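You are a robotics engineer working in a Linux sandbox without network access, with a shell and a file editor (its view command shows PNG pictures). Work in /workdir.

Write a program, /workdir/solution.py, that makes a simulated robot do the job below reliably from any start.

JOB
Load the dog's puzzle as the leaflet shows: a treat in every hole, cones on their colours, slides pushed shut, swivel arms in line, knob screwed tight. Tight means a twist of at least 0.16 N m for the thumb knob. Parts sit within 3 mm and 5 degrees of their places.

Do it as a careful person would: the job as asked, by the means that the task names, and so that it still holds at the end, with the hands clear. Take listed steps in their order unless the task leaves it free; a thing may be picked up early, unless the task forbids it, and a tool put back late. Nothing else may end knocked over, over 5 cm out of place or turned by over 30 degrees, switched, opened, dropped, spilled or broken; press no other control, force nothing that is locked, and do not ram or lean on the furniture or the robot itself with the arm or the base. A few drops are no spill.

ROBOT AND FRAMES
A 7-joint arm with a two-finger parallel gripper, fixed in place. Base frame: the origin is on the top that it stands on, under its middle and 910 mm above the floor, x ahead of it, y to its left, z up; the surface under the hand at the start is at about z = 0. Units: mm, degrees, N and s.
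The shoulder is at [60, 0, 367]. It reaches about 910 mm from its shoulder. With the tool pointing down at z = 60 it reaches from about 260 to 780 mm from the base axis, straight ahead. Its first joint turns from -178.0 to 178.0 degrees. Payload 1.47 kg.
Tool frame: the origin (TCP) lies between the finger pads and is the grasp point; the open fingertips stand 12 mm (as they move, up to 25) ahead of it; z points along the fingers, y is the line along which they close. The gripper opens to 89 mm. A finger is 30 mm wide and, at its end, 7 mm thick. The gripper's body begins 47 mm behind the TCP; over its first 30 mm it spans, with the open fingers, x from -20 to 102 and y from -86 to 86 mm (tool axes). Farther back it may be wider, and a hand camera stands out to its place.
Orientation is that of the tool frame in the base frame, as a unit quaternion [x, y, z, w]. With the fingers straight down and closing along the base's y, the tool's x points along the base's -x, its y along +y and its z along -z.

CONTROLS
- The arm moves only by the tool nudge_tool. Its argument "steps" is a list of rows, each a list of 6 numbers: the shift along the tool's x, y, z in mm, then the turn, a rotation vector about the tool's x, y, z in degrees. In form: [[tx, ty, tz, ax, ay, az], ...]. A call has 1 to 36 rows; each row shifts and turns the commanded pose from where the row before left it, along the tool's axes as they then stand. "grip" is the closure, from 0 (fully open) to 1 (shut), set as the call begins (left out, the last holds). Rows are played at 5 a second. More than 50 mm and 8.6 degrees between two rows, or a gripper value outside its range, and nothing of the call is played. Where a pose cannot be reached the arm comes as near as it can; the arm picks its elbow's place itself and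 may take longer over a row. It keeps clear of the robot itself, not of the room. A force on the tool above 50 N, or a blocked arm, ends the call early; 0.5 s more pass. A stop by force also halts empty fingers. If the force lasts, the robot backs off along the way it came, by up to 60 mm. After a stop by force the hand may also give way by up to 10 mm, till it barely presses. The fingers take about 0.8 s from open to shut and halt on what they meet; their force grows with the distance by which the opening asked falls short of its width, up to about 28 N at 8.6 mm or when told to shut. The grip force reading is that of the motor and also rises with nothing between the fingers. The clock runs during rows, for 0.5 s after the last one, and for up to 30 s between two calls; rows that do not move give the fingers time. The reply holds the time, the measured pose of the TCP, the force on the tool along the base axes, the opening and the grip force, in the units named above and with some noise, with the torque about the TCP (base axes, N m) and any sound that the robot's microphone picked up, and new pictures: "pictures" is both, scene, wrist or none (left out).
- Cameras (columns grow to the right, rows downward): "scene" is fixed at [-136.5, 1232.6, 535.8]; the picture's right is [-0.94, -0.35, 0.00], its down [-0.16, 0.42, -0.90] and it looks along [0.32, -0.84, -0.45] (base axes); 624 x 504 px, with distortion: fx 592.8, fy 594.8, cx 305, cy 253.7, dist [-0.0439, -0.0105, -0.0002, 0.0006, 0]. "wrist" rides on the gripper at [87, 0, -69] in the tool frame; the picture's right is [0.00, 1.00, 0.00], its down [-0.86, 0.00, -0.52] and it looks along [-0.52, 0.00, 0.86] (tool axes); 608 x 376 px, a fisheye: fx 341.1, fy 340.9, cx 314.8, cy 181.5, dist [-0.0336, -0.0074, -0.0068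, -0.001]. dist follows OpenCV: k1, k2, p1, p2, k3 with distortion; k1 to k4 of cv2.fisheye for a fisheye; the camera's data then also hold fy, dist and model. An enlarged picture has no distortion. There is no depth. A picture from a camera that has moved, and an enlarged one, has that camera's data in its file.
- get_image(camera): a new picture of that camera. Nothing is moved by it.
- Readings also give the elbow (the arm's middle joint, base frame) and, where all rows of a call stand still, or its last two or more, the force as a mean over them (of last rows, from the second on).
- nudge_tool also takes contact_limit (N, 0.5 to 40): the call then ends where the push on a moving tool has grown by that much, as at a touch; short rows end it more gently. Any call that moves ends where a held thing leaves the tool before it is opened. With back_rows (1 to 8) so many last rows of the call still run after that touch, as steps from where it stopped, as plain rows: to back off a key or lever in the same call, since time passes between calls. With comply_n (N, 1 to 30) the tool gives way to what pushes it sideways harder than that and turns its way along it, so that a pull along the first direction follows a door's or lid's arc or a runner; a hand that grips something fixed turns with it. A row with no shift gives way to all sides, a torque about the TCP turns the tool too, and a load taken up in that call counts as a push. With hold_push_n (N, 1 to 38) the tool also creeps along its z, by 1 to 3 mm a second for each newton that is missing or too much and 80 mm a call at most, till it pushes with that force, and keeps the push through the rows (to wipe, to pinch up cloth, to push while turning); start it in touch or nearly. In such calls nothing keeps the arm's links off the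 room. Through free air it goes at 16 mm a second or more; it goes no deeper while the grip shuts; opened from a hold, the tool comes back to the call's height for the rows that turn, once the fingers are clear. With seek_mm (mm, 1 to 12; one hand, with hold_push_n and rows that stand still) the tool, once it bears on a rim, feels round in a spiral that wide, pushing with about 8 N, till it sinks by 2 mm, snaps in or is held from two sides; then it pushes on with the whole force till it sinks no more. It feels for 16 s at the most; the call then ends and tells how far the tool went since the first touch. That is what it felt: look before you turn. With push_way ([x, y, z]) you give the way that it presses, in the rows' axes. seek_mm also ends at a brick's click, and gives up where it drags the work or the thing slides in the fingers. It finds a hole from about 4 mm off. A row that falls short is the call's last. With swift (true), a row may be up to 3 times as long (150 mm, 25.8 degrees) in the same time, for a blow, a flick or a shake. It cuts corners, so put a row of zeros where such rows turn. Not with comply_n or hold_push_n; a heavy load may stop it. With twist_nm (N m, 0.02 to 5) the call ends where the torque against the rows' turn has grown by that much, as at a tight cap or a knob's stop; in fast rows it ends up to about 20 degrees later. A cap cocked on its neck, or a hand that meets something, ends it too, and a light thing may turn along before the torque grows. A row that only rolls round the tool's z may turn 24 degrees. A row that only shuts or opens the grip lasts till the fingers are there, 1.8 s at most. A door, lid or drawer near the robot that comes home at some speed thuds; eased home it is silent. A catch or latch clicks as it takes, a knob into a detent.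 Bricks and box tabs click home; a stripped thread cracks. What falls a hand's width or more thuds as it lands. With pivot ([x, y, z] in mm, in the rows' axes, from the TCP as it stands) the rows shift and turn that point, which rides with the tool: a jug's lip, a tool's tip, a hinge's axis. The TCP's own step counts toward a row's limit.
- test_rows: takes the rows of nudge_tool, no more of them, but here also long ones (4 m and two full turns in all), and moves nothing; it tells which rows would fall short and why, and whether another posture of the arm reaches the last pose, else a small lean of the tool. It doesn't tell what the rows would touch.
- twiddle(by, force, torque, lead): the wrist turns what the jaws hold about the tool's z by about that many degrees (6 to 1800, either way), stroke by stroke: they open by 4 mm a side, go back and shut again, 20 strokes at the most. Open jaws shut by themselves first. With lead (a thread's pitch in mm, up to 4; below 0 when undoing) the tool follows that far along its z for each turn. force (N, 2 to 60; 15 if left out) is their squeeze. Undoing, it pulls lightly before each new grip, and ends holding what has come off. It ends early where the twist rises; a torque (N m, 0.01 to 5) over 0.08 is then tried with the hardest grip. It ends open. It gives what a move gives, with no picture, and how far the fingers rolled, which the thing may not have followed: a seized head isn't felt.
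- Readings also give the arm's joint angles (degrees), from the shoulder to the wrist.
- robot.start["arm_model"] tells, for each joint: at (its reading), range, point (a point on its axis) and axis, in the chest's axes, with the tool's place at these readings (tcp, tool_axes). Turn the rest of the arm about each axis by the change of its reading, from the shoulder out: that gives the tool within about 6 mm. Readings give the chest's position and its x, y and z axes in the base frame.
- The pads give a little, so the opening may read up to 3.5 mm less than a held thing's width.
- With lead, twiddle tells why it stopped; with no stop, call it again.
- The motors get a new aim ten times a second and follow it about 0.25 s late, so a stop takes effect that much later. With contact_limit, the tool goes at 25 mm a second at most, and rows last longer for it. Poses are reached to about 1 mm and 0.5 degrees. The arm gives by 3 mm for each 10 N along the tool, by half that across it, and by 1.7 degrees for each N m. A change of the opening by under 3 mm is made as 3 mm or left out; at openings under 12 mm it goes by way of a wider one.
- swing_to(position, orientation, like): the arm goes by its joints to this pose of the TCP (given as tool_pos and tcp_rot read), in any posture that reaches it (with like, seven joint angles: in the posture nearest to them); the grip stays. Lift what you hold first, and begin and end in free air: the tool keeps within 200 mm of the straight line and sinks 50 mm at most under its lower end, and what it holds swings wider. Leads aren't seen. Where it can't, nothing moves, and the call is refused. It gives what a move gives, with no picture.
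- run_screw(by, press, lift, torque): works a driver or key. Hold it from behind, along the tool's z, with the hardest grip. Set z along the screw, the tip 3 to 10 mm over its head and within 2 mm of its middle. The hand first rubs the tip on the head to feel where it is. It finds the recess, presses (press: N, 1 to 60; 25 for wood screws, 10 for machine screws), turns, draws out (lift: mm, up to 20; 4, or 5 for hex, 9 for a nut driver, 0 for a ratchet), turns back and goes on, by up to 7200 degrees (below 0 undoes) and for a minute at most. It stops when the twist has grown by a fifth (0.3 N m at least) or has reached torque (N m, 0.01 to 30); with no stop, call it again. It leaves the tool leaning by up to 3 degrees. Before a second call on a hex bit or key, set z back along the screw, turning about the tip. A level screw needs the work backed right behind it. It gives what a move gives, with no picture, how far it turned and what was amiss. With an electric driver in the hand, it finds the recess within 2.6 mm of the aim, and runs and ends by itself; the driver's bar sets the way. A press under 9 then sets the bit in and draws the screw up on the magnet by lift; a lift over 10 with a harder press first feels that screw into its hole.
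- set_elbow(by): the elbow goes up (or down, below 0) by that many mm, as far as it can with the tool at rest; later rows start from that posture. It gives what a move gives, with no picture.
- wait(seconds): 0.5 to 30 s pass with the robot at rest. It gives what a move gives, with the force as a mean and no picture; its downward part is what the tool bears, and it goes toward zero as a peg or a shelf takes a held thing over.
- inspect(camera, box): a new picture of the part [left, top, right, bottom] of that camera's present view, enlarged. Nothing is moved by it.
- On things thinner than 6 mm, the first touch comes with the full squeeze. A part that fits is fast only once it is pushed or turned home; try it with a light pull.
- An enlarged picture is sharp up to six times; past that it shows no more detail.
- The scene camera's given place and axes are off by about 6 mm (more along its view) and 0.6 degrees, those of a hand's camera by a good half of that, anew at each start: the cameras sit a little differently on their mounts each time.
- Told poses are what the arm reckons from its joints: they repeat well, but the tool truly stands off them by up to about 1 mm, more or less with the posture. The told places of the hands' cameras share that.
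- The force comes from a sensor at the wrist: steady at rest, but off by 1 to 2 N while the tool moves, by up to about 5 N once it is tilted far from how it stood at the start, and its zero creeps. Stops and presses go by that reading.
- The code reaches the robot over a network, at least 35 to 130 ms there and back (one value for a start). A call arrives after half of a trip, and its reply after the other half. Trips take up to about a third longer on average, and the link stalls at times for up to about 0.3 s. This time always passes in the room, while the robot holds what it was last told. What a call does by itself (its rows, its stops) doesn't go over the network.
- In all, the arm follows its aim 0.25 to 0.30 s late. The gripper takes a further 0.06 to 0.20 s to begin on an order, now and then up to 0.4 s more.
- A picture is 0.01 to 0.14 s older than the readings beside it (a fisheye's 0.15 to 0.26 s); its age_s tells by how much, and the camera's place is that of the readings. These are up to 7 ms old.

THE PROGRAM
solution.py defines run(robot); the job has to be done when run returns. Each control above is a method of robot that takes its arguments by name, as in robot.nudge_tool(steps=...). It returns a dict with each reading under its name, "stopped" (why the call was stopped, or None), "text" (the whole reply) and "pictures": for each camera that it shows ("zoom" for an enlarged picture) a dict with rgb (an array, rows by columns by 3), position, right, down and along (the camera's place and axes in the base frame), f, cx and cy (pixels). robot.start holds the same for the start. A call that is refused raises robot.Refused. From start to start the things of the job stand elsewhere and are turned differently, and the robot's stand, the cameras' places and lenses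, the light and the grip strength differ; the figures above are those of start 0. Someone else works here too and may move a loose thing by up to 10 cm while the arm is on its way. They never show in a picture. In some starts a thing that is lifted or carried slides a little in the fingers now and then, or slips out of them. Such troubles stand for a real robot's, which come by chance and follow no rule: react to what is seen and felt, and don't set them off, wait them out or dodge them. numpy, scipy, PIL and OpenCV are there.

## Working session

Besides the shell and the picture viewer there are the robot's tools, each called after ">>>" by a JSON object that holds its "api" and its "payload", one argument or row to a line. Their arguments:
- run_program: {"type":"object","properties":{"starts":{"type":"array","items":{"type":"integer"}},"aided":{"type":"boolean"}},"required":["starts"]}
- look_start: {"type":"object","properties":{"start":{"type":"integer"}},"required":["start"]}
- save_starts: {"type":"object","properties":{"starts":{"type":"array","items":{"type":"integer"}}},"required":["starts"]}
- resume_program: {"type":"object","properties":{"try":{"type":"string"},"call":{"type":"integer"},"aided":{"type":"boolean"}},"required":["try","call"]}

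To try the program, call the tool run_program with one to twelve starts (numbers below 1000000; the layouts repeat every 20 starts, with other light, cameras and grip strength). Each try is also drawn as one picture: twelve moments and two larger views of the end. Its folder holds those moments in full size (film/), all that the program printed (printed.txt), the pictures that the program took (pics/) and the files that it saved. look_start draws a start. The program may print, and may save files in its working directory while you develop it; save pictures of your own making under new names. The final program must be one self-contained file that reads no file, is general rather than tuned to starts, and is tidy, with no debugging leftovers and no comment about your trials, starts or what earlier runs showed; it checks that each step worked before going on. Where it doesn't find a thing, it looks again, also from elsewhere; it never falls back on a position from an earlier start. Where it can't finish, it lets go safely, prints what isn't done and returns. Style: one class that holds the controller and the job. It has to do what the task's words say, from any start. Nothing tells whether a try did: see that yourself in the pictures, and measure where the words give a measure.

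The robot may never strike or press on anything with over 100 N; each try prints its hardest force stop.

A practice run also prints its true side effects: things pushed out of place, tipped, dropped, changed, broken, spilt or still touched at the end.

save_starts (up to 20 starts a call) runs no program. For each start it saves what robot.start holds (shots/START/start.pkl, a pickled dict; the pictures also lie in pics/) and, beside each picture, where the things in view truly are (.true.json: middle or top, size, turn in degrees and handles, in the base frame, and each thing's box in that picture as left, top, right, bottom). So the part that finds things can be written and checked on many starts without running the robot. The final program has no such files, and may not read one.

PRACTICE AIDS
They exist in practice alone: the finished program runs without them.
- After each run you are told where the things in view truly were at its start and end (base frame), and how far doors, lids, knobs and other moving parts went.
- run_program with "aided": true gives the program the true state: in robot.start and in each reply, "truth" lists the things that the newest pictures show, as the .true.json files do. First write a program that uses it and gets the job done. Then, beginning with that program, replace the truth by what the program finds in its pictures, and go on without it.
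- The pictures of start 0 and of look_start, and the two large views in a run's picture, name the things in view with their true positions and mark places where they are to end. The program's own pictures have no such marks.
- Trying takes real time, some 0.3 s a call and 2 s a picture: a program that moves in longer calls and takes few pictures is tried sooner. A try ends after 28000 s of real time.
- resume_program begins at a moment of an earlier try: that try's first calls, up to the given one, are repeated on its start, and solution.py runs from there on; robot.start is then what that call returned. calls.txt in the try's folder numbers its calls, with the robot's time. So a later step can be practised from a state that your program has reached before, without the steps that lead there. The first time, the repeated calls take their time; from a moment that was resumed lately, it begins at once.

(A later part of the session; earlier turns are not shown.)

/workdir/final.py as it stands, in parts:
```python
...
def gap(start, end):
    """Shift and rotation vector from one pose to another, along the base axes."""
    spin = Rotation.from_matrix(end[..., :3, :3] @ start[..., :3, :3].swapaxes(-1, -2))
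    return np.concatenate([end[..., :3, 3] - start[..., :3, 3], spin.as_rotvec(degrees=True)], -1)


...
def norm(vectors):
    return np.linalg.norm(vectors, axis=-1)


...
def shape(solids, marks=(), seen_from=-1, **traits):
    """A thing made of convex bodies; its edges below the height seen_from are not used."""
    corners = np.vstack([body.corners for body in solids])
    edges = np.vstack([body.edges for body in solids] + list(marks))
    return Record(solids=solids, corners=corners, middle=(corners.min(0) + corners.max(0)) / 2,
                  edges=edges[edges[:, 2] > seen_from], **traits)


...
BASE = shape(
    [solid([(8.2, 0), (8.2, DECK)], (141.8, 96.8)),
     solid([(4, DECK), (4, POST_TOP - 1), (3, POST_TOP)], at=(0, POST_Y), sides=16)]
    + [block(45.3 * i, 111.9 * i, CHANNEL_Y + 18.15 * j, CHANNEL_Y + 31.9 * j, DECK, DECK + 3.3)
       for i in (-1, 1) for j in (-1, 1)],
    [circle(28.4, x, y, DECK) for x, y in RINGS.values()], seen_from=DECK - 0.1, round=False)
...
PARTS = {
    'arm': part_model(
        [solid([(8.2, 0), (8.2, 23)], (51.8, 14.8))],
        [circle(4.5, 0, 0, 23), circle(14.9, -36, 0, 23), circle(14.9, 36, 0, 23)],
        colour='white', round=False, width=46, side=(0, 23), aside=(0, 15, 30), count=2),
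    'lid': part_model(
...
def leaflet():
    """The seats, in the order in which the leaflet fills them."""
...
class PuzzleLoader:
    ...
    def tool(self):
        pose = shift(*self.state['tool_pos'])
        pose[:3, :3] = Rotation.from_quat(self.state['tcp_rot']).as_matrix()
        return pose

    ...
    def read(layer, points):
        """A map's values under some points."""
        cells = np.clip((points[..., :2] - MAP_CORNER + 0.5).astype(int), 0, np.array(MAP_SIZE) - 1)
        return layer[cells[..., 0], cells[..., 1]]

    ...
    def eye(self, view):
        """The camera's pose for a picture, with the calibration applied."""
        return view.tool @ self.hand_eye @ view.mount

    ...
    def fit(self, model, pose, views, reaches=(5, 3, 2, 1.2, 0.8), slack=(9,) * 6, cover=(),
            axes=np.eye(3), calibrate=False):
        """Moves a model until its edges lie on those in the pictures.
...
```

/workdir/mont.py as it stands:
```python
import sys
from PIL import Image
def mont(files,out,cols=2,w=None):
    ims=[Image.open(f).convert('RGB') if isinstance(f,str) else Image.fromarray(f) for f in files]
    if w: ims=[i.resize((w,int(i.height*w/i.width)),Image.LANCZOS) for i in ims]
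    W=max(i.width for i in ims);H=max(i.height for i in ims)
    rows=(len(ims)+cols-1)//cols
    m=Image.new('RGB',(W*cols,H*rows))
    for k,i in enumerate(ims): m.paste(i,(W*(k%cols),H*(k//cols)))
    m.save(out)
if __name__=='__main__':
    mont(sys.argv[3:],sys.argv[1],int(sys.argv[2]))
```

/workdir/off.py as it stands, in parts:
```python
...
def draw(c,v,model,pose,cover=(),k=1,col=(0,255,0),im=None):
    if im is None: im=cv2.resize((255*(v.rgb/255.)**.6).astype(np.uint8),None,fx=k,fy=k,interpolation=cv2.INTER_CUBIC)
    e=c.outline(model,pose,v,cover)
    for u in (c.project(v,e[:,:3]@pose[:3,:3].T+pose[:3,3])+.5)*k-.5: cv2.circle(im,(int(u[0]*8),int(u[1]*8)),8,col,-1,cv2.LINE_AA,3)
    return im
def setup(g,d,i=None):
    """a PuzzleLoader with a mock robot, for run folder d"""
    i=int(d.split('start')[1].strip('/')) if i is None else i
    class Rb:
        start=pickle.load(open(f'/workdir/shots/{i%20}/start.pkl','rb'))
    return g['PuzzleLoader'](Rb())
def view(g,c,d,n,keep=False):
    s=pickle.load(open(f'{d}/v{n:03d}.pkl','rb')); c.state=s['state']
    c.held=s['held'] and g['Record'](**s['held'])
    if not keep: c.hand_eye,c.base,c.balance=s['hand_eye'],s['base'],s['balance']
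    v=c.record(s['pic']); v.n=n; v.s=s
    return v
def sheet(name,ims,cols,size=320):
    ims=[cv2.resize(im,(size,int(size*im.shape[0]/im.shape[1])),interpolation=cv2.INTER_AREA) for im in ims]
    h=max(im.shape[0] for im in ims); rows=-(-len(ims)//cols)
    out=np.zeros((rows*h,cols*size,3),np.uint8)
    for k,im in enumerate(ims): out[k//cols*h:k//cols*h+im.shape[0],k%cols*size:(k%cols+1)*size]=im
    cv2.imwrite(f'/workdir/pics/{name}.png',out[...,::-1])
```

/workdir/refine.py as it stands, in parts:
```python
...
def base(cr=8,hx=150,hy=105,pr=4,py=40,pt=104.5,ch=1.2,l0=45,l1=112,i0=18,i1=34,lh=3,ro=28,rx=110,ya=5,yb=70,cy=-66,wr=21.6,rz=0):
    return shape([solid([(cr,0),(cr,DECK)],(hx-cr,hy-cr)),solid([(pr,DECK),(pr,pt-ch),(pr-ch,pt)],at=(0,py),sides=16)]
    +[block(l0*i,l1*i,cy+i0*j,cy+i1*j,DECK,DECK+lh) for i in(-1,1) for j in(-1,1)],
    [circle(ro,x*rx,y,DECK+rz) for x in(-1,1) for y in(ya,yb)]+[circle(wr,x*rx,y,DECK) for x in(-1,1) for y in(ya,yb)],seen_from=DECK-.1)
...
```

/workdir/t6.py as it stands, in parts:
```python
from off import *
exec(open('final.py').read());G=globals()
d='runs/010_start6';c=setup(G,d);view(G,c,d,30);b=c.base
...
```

View /workdir/runs/011_start6/film.png

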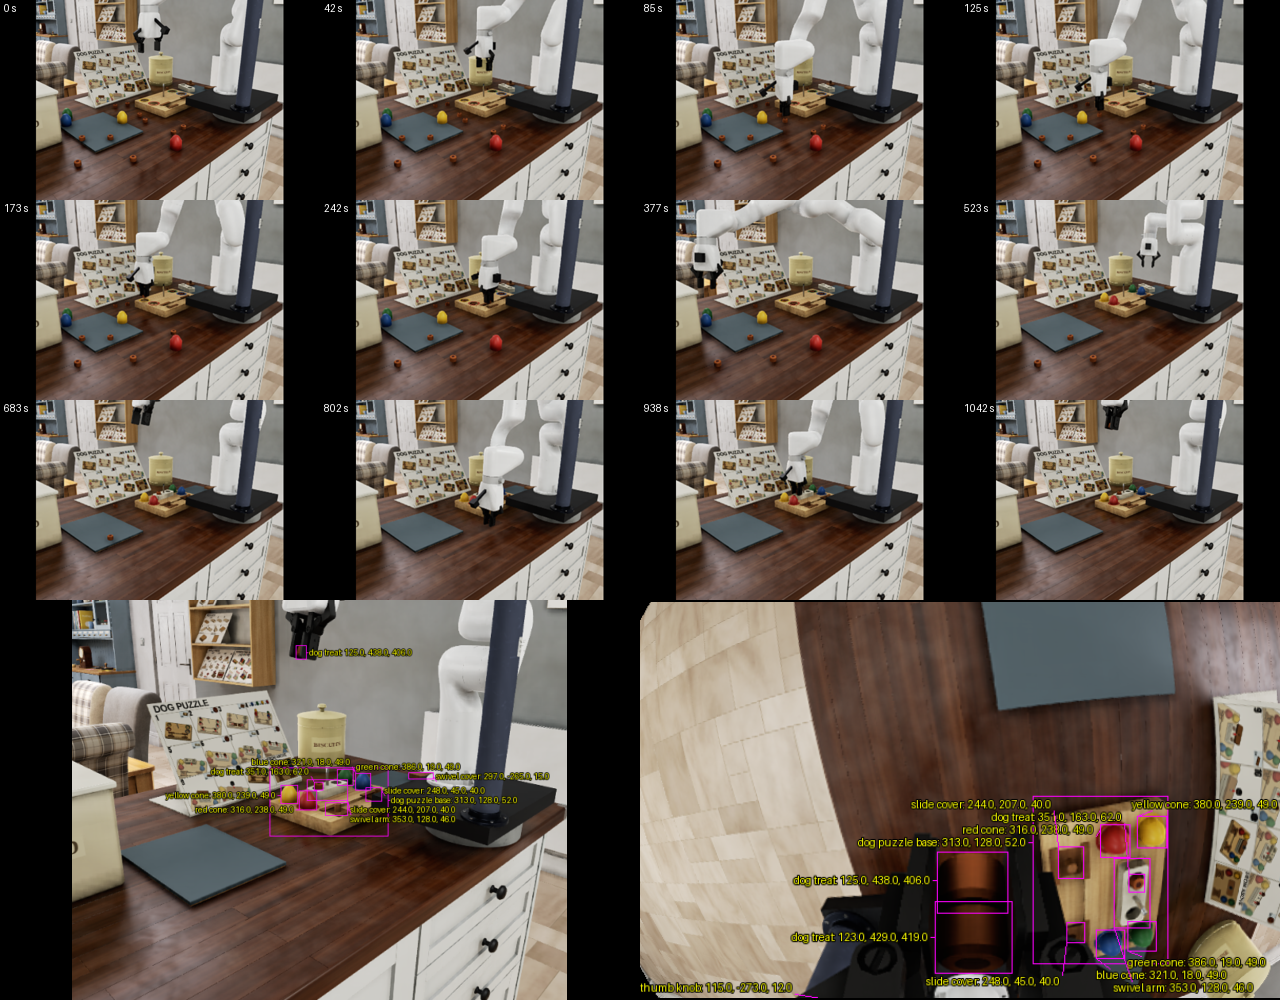

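```bash
cd /workdir && sed -n '391,520p' runs/011_start6/log.txt | grep -v "see_base  ->\|see_held  ->\|best_put\|measure" | cut -c1-150
```

```text
>fill lower swivel arm @516.6 #405
  >study {kind=arm pose=<[ 399.8 -126.7    9. ] y165.4 t0.9> merit=1.72} @516.6 #405
  <study -> {kind=arm pose=<[ 399.  -126.7   10.2] y164.9 t0.0> merit=2.00} (1.4)
  plan {kind=arm pose=<[ 399.  -126.7   10.2] y164.9 t0.0> merit=2.00} lower swivel arm -> {cost=8.57 hold=<[ 0.   0.  31.3] y0.0 t0.0> direct=True} (
  >pick {kind=arm pose=<[ 399.  -126.7   10.2] y164.9 t0.0> merit=2.00} {cost=8.57 hold=<[ 0.   0.  31.3] y0.0 t0.0> direct=True} @523.5 #412
    . #413 nudge_tool g=0.39 [418.7, -158.3, 165.5] F[0.2, 0.4, -1.2] w54.0 0.0N   
    fit pick [v138] 1.00 d[-0.5  0.1 -0.9 -0.  -0.1 -0.2]
    lower <[ 398.4 -126.6   40.6] y-15.4 t0.1> -> True (0.0)
    . #419 nudge_tool g=0.57 [398.7, -126.8, 40.3] F[0.3, 0.5, -0.4] w46.0 27.4N   
  <pick -> True (0.1)
  >place lower swivel arm @535.4 #420
    >line_up lower swivel arm @535.4 #420
      fit see_base [v139] 0.93 d[-0.4  0.9  0.2  0.  -0.   0.1]
      fit see_held [v140] 0.99 d[-0.6  0.3 -0.  -0.1 -0.2  0.2]
    <line_up -> arr(1, 4, 4) (0.3)
    . #429 nudge_tool g=-1.00 [353.7, 130.1, 122.7] F[-0.5, 0.0, 0.5] w46.0 27.7N stopped in row 6: the force on the tool changed by as much as was as
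    lower <[353.4 129.8  64.9] y-88.6 t0.2> 1 -> False (0.0)
    >line_up lower swivel arm @546.7 #430
      fit see_base [v141] 0.94 d[-0.2 -0.3 -0.1  0.  -0.  -0. ]
      fit see_held [v142] 0.99 d[ 0.  -0.4  0.1  0.   0.2 -0.2]
    <line_up -> arr(1, 4, 4) (0.1)
    . #439 nudge_tool g=-1.00 [353.2, 129.8, 64.3] F[0.5, 0.5, -1.6] w46.0 27.4N stopped in row 7: the force on the tool changed by as much as was ask
    lower <[353.6 130.5  64.7] y-88.4 t0.1> 1 -> True (0.0)
    . #440 nudge_tool g=0.40 [353.2, 129.9, 64.3] F[0.2, 0.4, -1.1] w53.6 0.0N   
  <place -> True (0.5)
  >sits lower swivel arm @559.8 #441
    fit see_seat [v143] 0.99 d[ 0.2  0.4  0.1 -0.1  0.1  0.2]
    see_seat lower swivel arm -> [ 0.2  0.4  0.1 -0.1  0.1  0.2] (0.0)
  <sits -> True (0.0)
<fill -> True (2.2)
>fill left treat in the lower arm @559.8 #442
  >study {kind=treat pose=<[142.1 744.4   0.3] y0.4 t0.8> merit=1.43} @559.8 #442
  <study -> {kind=treat pose=<[141.6 742.    0.8] y4.7 t0.0> merit=2.00} (1.4)
  plan {kind=treat pose=<[141.6 742.    0.8] y4.7 t0.0> merit=2.00} left treat in the lower arm -> {cost=25.75 hold=<[-4.4  0.  30.8] y0.0 t10.0> dire
  >pick {kind=treat pose=<[141.6 742.    0.8] y4.7 t0.0> merit=2.00} {cost=25.75 hold=<[-4.4  0.  30.8] y0.0 t10.0> direct=True} @567.6 #449
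    . #450 nudge_tool g=0.66 [170.9, 721.3, 153.5] F[0.2, 0.3, -1.2] w30.4 0.0N   
    fit pick [v148] 1.00 d[ 0.2  0.8 -0.4  0.  -0.  -0. ]
    lower <[141.  738.5  31.2] y79.7 t10.0> -> True (0.0)
    . #456 nudge_tool g=0.78 [140.6, 738.5, 31.0] F[0.2, 0.2, -1.0] w21.2 3.5N   
  <pick -> True (0.1)
  >place left treat in the lower arm @580.0 #457
    >line_up left treat in the lower arm @580.0 #457
      fit see_base [v149] 0.91 d[ 0.4  0.3 -0.1  0.1 -0.   0. ]
      fit see_base [v150] 0.95 d[-0.1 -0.2  0.4  0.1 -0.  -0. ]
      fit see_held [v151] 0.95 d[-0.6  2.5 -1.   0.4  0.   0. ]
    <line_up -> arr(1, 4, 4) (0.5)
    lower <[352.8 167.3  85.8] y-88.4 t10.4> 0 -> True (0.0)
    . #470 nudge_tool g=0.67 [353.0, 167.2, 86.5] F[0.2, 0.4, -1.2] w28.9 0.1N   
  <place -> True (0.5)
  >sits left treat in the lower arm @596.4 #471
    fit see_seat [v152] 0.00 d[0. 0. 0. 0. 0. 0.]
    see_seat left treat in the lower arm -> None (0.0)
    fit see_base [v153] 0.88 d[-0.1 -0.3  0.2  0.   0.  -0. ]
    fit see_seat [v154] 0.00 d[0. 0. 0. 0. 0. 0.]
    see_seat left treat in the lower arm -> None (0.0)
    fit see_base [v155] 0.90 d[-0.2 -0.4 -0.4 -0.   0.  -0.1]
    fit see_seat [v156] 0.00 d[0. 0. 0. 0. 0. 0.]
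    see_seat left treat in the lower arm -> None (0.0)
  <sits -> False (0.6)
  >look_round 0 @602.0 #478
    . #479 nudge_tool g=0.00 [388.7, 166.2, 191.6] F[0.0, 0.3, -1.2] w88.8 0.0N   
  <look_round -> True (5.3)
  >study {kind=treat pose=<[ 40.5 603.   -3. ] y-1.1 t0.8> merit=1.26} @630.5 #503
  <study -> {kind=treat pose=<[ 42.1 602.5   0. ] y-2.5 t0.0> merit=2.00} (1.3)
  plan {kind=treat pose=<[ 42.1 602.5   0. ] y-2.5 t0.0> merit=2.00} left treat in the lower arm -> {cost=23.50 hold=<[11.   0.  31.1] y0.0 t0.0> dire
  >pick {kind=treat pose=<[ 42.1 602.5   0. ] y-2.5 t0.0> merit=2.00} {cost=23.50 hold=<[11.   0.  31.1] y0.0 t0.0> direct=True} @641.3 #509
    . #510 nudge_tool g=0.66 [22.1, 570.7, 150.3] F[0.0, 0.4, -1.2] w30.4 0.1N   
    fit pick [v172] 1.00 d[ 0.4  0.2 -0.1  0.  -0.  -0. ]
    lower <[ 43.  613.7  31.1] y87.5 t0.0> -> True (0.0)
    . #516 nudge_tool g=0.78 [42.7, 613.7, 31.5] F[-0.1, 0.3, -1.0] w20.8 2.1N   
  <pick -> True (0.2)
  >place left treat in the lower arm @654.4 #517
    >line_up left treat in the lower arm @654.4 #517
      fit see_base [v173] 0.95 d[ 0.6 -0.4 -0.1 -0.1 -0.  -0.2]
      fit see_base [v174] 0.95 d[ 0.1  0.7 -0.  -0.  -0.1  0.2]
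      fit see_held [v175] 0.97 d[-0.4 -1.2 -1.1  0.1 -0.2 -0. ]
    <line_up -> arr(1, 4, 4) (0.5)
    lower <[352.  177.3  83.3] y91.6 t0.1> 0 -> True (0.0)
    . #528 nudge_tool g=0.67 [352.3, 176.9, 83.6] F[0.0, 0.5, -0.9] w28.3 0.1N   
  <place -> True (0.5)
  >sits left treat in the lower arm @667.1 #529
    fit see_seat [v176] 0.00 d[0. 0. 0. 0. 0. 0.]
    see_seat left treat in the lower arm -> None (0.0)
    fit see_base [v177] 0.87 d[ 0.5 -0.1  0.1 -0.  -0.  -0. ]
    fit see_seat [v178] 0.00 d[0. 0. 0. 0. 0. 0.]
    see_seat left treat in the lower arm -> None (0.0)
    fit see_base [v179] 0.94 d[-0.9 -0.5  0.1  0.   0.   0.1]
    fit see_seat [v180] 0.00 d[0. 0. 0. 0. 0. 0.]
    see_seat left treat in the lower arm -> None (0.0)
  <sits -> False (0.6)
  >look_round 0 @674.4 #537
    . #538 nudge_tool g=0.00 [386.8, 178.2, 191.5] F[-0.1, 0.5, -1.1] w88.8 0.0N   
  <look_round -> True (5.4)
  >study {kind=treat pose=<[195.8 581.3   7.6] y0.6 t1.4> merit=1.34} @705.2 #562
  <study -> {kind=treat pose=<[195.9 581.2  10.3] y5.1 t0.0> merit=2.00} (1.4)
  plan {kind=treat pose=<[195.9 581.2  10.3] y5.1 t0.0> merit=2.00} left treat in the lower arm -> {cost=23.49 hold=<[11.   0.  31.1] y0.0 t0.0> direc
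  >pick {kind=treat pose=<[195.9 581.2  10.3] y5.1 t0.0> merit=2.00} {cost=23.49 hold=<[11.   0.  31.1] y0.0 t0.0> direct=True} @716.2 #568
    . #569 nudge_tool g=0.66 [168.2, 557.5, 160.8] F[-0.1, 0.5, -1.3] w30.0 0.1N   
    fit pick [v196] 0.98 d[ 0.6 -0.2 -0.2  0.   0.  -0. ]
    lower <[198.5 591.8  41.2] y80.1 t0.0> -> True (0.0)
    . #575 nudge_tool g=0.78 [198.1, 592.1, 41.4] F[-0.1, 0.2, -1.3] w21.2 5.7N   
  <pick -> True (0.2)
  >place left treat in the lower arm @729.9 #576
    >line_up left treat in the lower arm @729.9 #576
```

```bash
cd /workdir && cat > show.py <<'E'
"""show.py RUN n[:h|:b|:l|:s<seat idx>] ... : views with overlays (h held refit, b base, l loose parts)"""
from off import *
import sys
exec(open('final.py').read());G=globals()
d=glob.glob(f'runs/{sys.argv[1]}*')[0];c=setup(G,d);ims=[]
for a in sys.argv[2:]:
    n,_,what=a.partition(':');v=view(G,c,d,int(n));im=(255*(v.rgb/255.)**.7).astype(np.uint8)
    if im.shape[0]<im.shape[1]: im=np.vstack([im,np.zeros((im.shape[1]-im.shape[0],)+im.shape[1:],np.uint8)])
    if 'h' in what:
        m=PARTS[c.held.kind];v.hand=v.hand[:8];p0=v.tool@c.held.offset;draw(c,v,m,p0,im=im,col=(255,0,0))
        p,s=c.fit(m,p0,[v],(4,3,2,1.2,.8,.5),slack=(4,1,4,1,8,1),axes=v.tool[:3,:3]);draw(c,v,m,p,im=im);print(n,round(s,2),gap(c.held.offset,np.linalg.inv(v.tool)@p))
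    if 'b' in what: draw(c,v,BASE,c.base,im=im)
    if 'l' in what:
        for p in v.s['loose']:
            if (p['pose'][:3,3]-c.eye(v)[:3,3])@c.eye(v)[:3,2]>0: draw(c,v,PARTS[p['kind']],p['pose'],im=im)
    if what[:1]=='s': s=list(leaflet())[int(what[1:])];draw(c,v,PARTS[s.kind],c.base@s.pose,im=im)
    cv2.putText(im,n,(5,25),0,.8,(255,255,0),2);ims.append(im)
cols=min(len(ims),3 if len(ims)<7 else 4);sheet('a',ims,cols,min(608,1500//cols))
E
python show.py 011 23:l 31:h 151:h 175:h 34:s0 152:s13
```

```text
31 0.98 [-2.25 -0.06  0.87  0.03 -0.09  0.  ]
151 0.95 [-2.62  0.52  0.58  0.   -0.41 -0.  ]
175 0.97 [-1.18 -0.43  1.06 -0.2   0.06  0.  ]
```

View /workdir/pics/a.png

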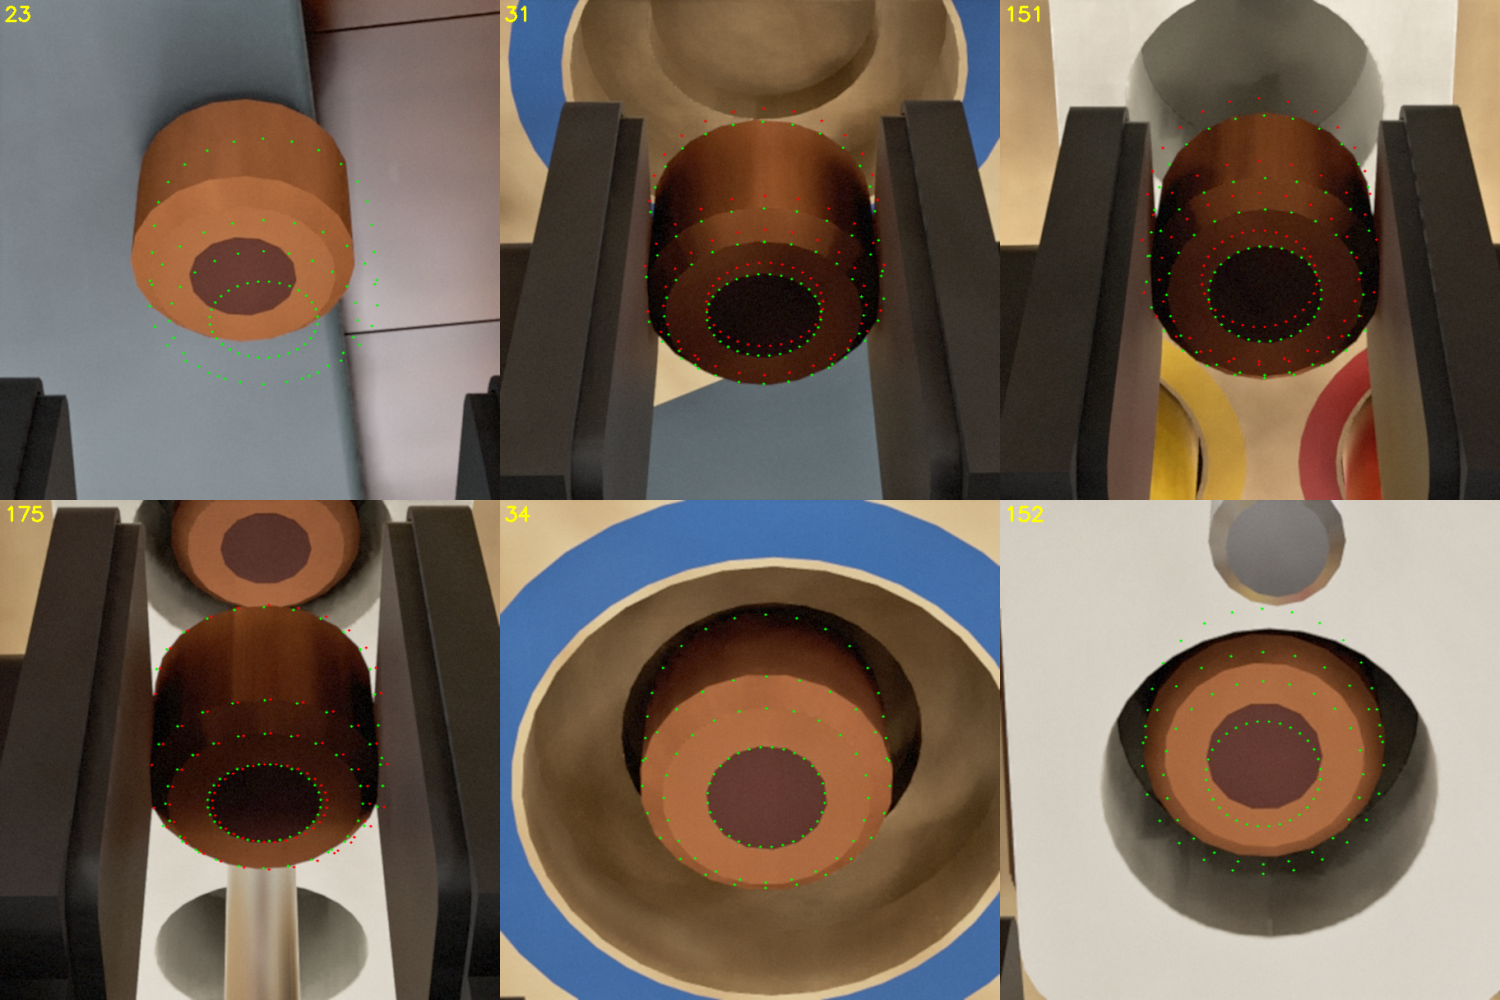

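```bash
cd /workdir && cat > t5.py <<'E'
from off import *
exec(open('final.py').read());G=globals()
d='runs/011_start6';c=setup(G,d);m=c.lens.mount
out=[]
for n in range(12,152):
    v=view(G,c,d,n);g=norm(gap(m,v.mount)[:3])
    if g>.5: out.append((n,round(g,1),v.s['pic'].get('age_s')))
print(out, v.s['pic'].keys())
E
python t5.py; sed -n '53,390p' runs/011_start6/log.txt | grep "fit pick\|fit see_held\|fit see_seat\|>fill\|stopped" | cut -c1-110 | sed 's/^ *//' | paste -sd' ' | sed 's/>fill/\n/g; s/fit //g'
```

```text
[(12, np.float64(0.6), 0.218), (13, np.float64(1.1), 0.216), (14, np.float64(1.3), 0.215), (15, np.float64(0.6), 0.203), (16, np.float64(1.4), 0.216), (17, np.float64(1.1), 0.23), (18, np.float64(0.8), 0.202), (19, np.float64(1.1), 0.216), (20, np.float64(1.2), 0.202), (21, np.float64(1.1), 0.222), (22, np.float64(1.1), 0.228), (23, np.float64(1.8), 0.205), (25, np.float64(0.6), 0.211), (28, np.float64(1.3), 0.225), (29, np.float64(0.9), 0.206), (30, np.float64(1.0), 0.203), (31, np.float64(1.0), 0.223), (32, np.float64(1.3), 0.206), (33, np.float64(1.4), 0.216), (34, np.float64(1.0), 0.23), (35, np.float64(0.9), 0.218), (36, np.float64(0.9), 0.217), (37, np.float64(1.0), 0.23), (38, np.float64(1.1), 0.209), (39, np.float64(1.0), 0.211), (40, np.float64(1.4), 0.218), (41, np.float64(1.0), 0.228), (42, np.float64(1.0), 0.228), (43, np.float64(1.3), 0.209), (44, np.float64(1.0), 0.218), (45, np.float64(1.1), 0.226), (46, np.float64(1.2), 0.23), (47, np.float64(1.2), 0.202), (48, np.float64(1.0), 0.218), (49, np.float64(1.0), 0.211), (50, np.float64(1.0), 0.204), (51, np.float64(1.3), 0.225), (52, np.float64(1.0), 0.227), (53, np.float64(1.4), 0.228), (54, np.float64(1.3), 0.221), (57, np.float64(1.2), 0.229), (58, np.float64(1.1), 0.231), (59, np.float64(1.2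), 0.204), (60, np.float64(1.3), 0.225), (61, np.float64(0.9), 0.203), (62, np.float64(0.8), 0.208), (63, np.float64(1.0), 0.214), (64, np.float64(0.8), 0.231), (65, np.float64(0.7), 0.233), (66, np.float64(1.3), 0.22), (67, np.float64(1.5), 0.234), (68, np.float64(1.2), 0.208), (69, np.float64(1.2), 0.229), (70, np.float64(1.3), 0.223), (71, np.float64(1.2), 0.225), (72, np.float64(1.9), 0.218), (73, np.float64(0.9), 0.229), (74, np.float64(0.9), 0.218), (75, np.float64(0.9), 0.21), (76, np.float64(1.2), 0.234), (77, np.float64(1.3), 0.208), (78, np.float64(1.3), 0.205), (79, np.float64(1.1), 0.201), (80, np.float64(1.3), 0.222), (81, np.float64(1.2), 0.211), (82, np.float64(1.2), 0.222), (83, np.float64(1.3), 0.218), (84, np.float64(1.2), 0.204), (85, np.float64(1.2), 0.209), (86, np.float64(1.2), 0.226), (87, np.float64(1.2), 0.213), (88, np.float64(1.0), 0.206), (89, np.float64(1.1), 0.228), (90, np.float64(1.1), 0.221), (91, np.float64(0.8), 0.228), (92, np.float64(0.9), 0.234), (94, np.float64(1.1), 0.211), (95, np.float64(1.2), 0.217), (96, np.float64(1.1), 0.214), (97, np.float64(1.3), 0.226), (98, np.float64(1.5), 0.207), (99, np.float64(0.9), 0.23), (100, np.float64(1.0), 0.208), (101, np.float64(1.2), 0.206), (102, np.float64(1.4), 0.222), (103, np.float64(0.6), 0.218), (104, np.float64(1.0), 0.211), (105, np.float64(1.0), 0.219), (106, np.float64(0.9), 0.224), (107, np.float64(0.8), 0.227), (108, np.float64(1.0), 0.229), (109, np.float64(1.4), 0.21), (110, np.float64(1.2), 0.223), (111, np.float64(0.8), 0.227), (112, np.float64(1.2), 0.218), (113, np.float64(1.1), 0.202), (114, np.float64(1.2), 0.219), (115, np.float64(1.3), 0.205), (116, np.float64(1.3), 0.21), (117, np.float64(1.2), 0.222), (118, np.float64(1.1), 0.229), (119, np.float64(0.9), 0.228), (120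, np.float64(1.1), 0.21), (121, np.float64(1.2), 0.213), (122, np.float64(1.2), 0.22), (123, np.float64(1.3), 0.227), (124, np.float64(1.2), 0.217), (125, np.float64(1.2), 0.208), (126, np.float64(1.2), 0.217), (127, np.float64(0.7), 0.224), (128, np.float64(0.6), 0.222), (129, np.float64(0.7), 0.215), (130, np.float64(1.4), 0.207), (131, np.float64(1.2), 0.214), (132, np.float64(1.2), 0.212), (133, np.float64(1.3), 0.221), (134, np.float64(1.5), 0.226), (135, np.float64(1.4), 0.222), (136, np.float64(1.0), 0.211), (137, np.float64(1.4), 0.227), (138, np.float64(1.2), 0.223), (139, np.float64(0.9), 0.224), (140, np.float64(1.0), 0.231), (141, np.float64(0.6), 0.226), (142, np.float64(0.6), 0.223), (143, np.float64(0.9), 0.205), (144, np.float64(1.6), 0.203), (145, np.float64(1.2), 0.228), (146, np.float64(1.5), 0.223), (147, np.float64(1.6), 0.212), (148, np.float64(1.1), 0.23), (149, np.float64(1.0), 0.219), (150, np.float64(0.7), 0.218), (151, np.float64(0.7), 0.212)] dict_keys(['position', 'right', 'down', 'along', 'f', 'cx', 'cy', 'age_s', 'rgb'])

 treat under the green cone @109.8 #85 pick [v39] 0.99 d[-0.8 -0.5 -0.4  0.  -0.  -0. ] see_held [v42] 0.99 d[-0.1 -0.4 -0.9 -0.2 -0.   0. ] see_seat [v43] 0.93 d[ 0.2  0.6  0.9 -0.2  0.1  0. ] 
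 treat under the yellow cone @146.6 #115 pick [v48] 0.95 d[-0.   0.8 -0.4  0.   0.  -0. ] see_held [v51] 0.98 d[-0.1 -1.5 -2.6  0.   0.1 -0. ] see_seat [v52] 0.94 d[ 1.1  1.3  1.2 -0.3 -0.  -0. ] 
 treat under the red cone @181.8 #144 pick [v57] 0.95 d[-0.5 -0.5  0.3 -0.  -0.  -0. ] see_held [v60] 0.98 d[-0.4 -1.1 -0.9 -0.4  0.1 -0. ] see_seat [v61] 0.96 d[ 1.1  2.2  0.5 -0.2 -0.1 -0. ] 
 treat under the left slide @218.0 #173 pick [v66] 0.97 d[-0.8 -0.1 -0.3  0.   0.  -0. ] see_held [v69] 0.99 d[-2.2  0.1 -1.1  0.   0.1 -0. ] see_seat [v70] 1.00 d[ 1.   0.1 -0.5 -0.  -0.1 -0. ] 
 treat under the right slide @249.2 #200 pick [v75] 0.99 d[ 0.9  0.5 -0.1  0.  -0.  -0. ] see_held [v78] 0.99 d[-2.2  0.2 -0.7 -0.1  0.  -0. ] see_seat [v79] 1.00 d[ 2.  -1.4 -0.1  0.  -0.1  0. ] 
 left slide @284.4 #228 pick [v84] 0.98 d[-1.5 -0.5 -0.9  0.  -0.   0. ] see_held [v87] 0.99 d[ 0.4  0.7  0.1  0.2 -0.1 -0.3] see_seat [v88] 0.91 d[-1.3 -0.2 -0.6  0.   0.  -0. ] 
 right slide @326.2 #260 pick [v93] 1.00 d[ 0.2 -0.1 -0.7 -0.  -0.  -0.1] see_held [v96] 0.97 d[-0.9  0.3 -1.   0.2 -0.2  0.1] . #283 nudge_tool g=-1.00 [247.9, 111.1, 67.7] F[0.5, 1.0, 0.0] w16.0 16.8N stopped in row 7: the force on see_seat [v97] 0.96 d[-1.3 -0.7  0.2 -0.   0.2 -0.2] 
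 blue cone @365.0 #290 pick [v102] 0.84 d[ 1.1 -2.2 -0.1  0.   0.   0. ] see_held [v105] 0.71 d[-0.8  0.5 -1.7  4.2  2.5 -0. ] see_held [v105] 0.97 d[-1.6  1.8 -0.8 -0.2 -0.3 -0.1] . #318 nudge_tool g=-1.00 [324.9, 12.3, 69.7] F[0.3, 0.7, -0.7] w40.8 17.9N stopped in row 8: the force on see_seat [v106] 1.00 d[ 0.4  0.1 -0.2  0.1  0.1  0.3] 
 green cone @405.3 #321 pick [v111] 1.00 d[-0.3  0.4 -0.3  0.  -0.   0. ] see_held [v114] 0.97 d[ 0.5 -0.2 -1.5  0.1 -0.2 -0. ] see_seat [v115] 0.98 d[ 0.4 -0.   0.2  0.4 -0.   0. ] 
 yellow cone @449.2 #351 pick [v120] 1.00 d[ 0.1 -0.3 -0.5 -0.  -0.   0. ] see_held [v123] 0.98 d[-0.2 -0.  -1.9  0.1 -0.1 -0. ] see_seat [v124] 0.98 d[ 0.2 -0.  -0.1 -0.4  0.3 -0.5] 
 red cone @480.9 #377 pick [v129] 1.00 d[-0.5 -0.  -0.3 -0.  -0.  -0. ] see_held [v132] 1.00 d[-1.4 -0.2 -1.2 -0.   0.4  0. ] . #402 nudge_tool g=-1.00 [316.8, 238.8, 61.9] F[0.2, 0.3, -0.8] w41.6 18.3N stopped in row 8: the force o see_seat [v133] 1.00 d[ 0.9  1.6  0.2  0.1 -0.3 -1.1]
```

```bash
cd /workdir && cat > t5.py <<'E'
from off import *
exec(open('final.py').read());G=globals()
d='runs/011_start6';c=setup(G,d);m=view(G,c,d,0).mount
print(m[:3,3],c.lens.mount[:3,3])
for n in [1,2,3,12,13,14,19,20,21,22,23,28,29,30,31,34,72,102,105,141,142]:
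    v=view(G,c,d,n);print(n,v.s['call'],gap(m,v.mount),v.tool[:3,:3]@gap(m,v.mount)[:3])
print(gap(np.eye(4),c.hand_eye))
E
python t5.py; sed -n 46,52p runs/011_start6/calls.txt | cut -c1-250; grep -n "get_image\|def shot" -A6 lib.py | head -30
```

```text
[ 86.86   0.6  -69.67] [ 86.86   0.6  -69.67]
1 5 [ 0.28 -0.98  0.31 -0.14  0.02  0.01] [-1.04 -0.03 -0.24]
2 7 [ 0.19 -0.95  0.22  0.04  0.05  0.02] [-0.81  0.54 -0.18]
3 9 [-0.37 -1.13  0.31  0.06  0.   -0.03] [-0.82  0.82 -0.38]
12 28 [-0.56 -0.23  0.21  0.06 -0.06 -0.05] [ 0.38  0.47 -0.21]
13 30 [-0.69 -0.84  0.27  0.1   0.01 -0.02] [-0.41  1.01 -0.27]
14 32 [ 0.13 -1.28  0.35  0.04  0.   -0.01] [-1.19  0.5  -0.35]
19 42 [ 0.39 -0.84  0.62 -0.09  0.02 -0.03] [-0.39  1.01 -0.28]
20 43 [ 0.57 -0.55  0.86 -0.06  0.01  0.05] [ 0.01  1.11 -0.38]
21 45 [-0.74 -0.78 -0.05  0.11  0.01 -0.06] [-0.05  1.06  0.18]
22 46 [-0.49 -0.9  -0.3   0.15  0.03 -0.08] [0.25 0.96 0.38]
23 51 [ 0.66 -0.94  1.43  0.04 -0.07  0.02] [-0.52 -0.88 -1.52]
28 61 [ 0.04 -1.25  0.18  0.01  0.07 -0.04] [-1.12  0.55 -0.18]
29 69 [ 0.35 -0.86  0.14  0.05 -0.01 -0.07] [-0.59  0.72 -0.15]
30 71 [ 0.04 -1.04 -0.01  0.01  0.02  0.05] [-0.9   0.53  0.  ]
31 72 [ 0.18 -1.   -0.01  0.    0.03  0.05] [-0.8   0.63  0.  ]
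34 85 [ 0.05 -0.92 -0.5   0.07  0.06  0.04] [-0.63  0.67  0.5 ]
72 203 [-0.91 -1.6  -0.23  0.13 -0.04 -0.2 ] [-1.42  1.19 -0.09]
102 301 [-0.62 -0.39  1.17  0.1  -0.03 -0.14] [ 0.06  0.9  -1.04]
105 313 [-0.82 -0.41  0.34  0.14 -0.07 -0.05] [-0.1   0.95 -0.19]
141 432 [-0.31 -0.12  0.49  0.08 -0.15  0.08] [ 0.11  0.32 -0.49]
142 433 [-0.31 -0.12  0.49  0.08 -0.15  0.08] [ 0.11  0.32 -0.49]
[-5.26  0.19  7.59 -0.39  0.15 -0.25]
46 63.9 s inspect
47 66.1 s nudge_tool
48 67.6 s swing_to
49 72.3 s swing_to
50 73.7 s swing_to
51 73.7 s inspect
52 74.8 s swing_to
47:    def shot(s,box=None,cam='wrist',tag=None):
48:        r=s.r.inspect(camera=cam,box=box) if box else s.r.get_image(camera=cam)
49-        p=dict(r['pictures']['zoom' if box else cam]);p['tool']=s.pose();p['tag']=tag;p['truth']=r.get('truth');p['q']=s.last['joint angles'];p['w']=s.last['gripper_width'];s.shots.append(p);return p
50-    def save(s,n='shots.pkl'): pickle.dump(s.shots,open(n,'wb'))
51-CAMP=np.array([87,0,-69.]);CAMA=np.array([-0.5177,0,0.8555])
52-def lookpose(X,dist,yaw,tilt,up=8):
53-    R=down(yaw,tilt);a=Rot.from_euler('y',up,degrees=True).apply(CAMA)
54-    return np.array(X,float)-R@(CAMP+dist*a),R
```

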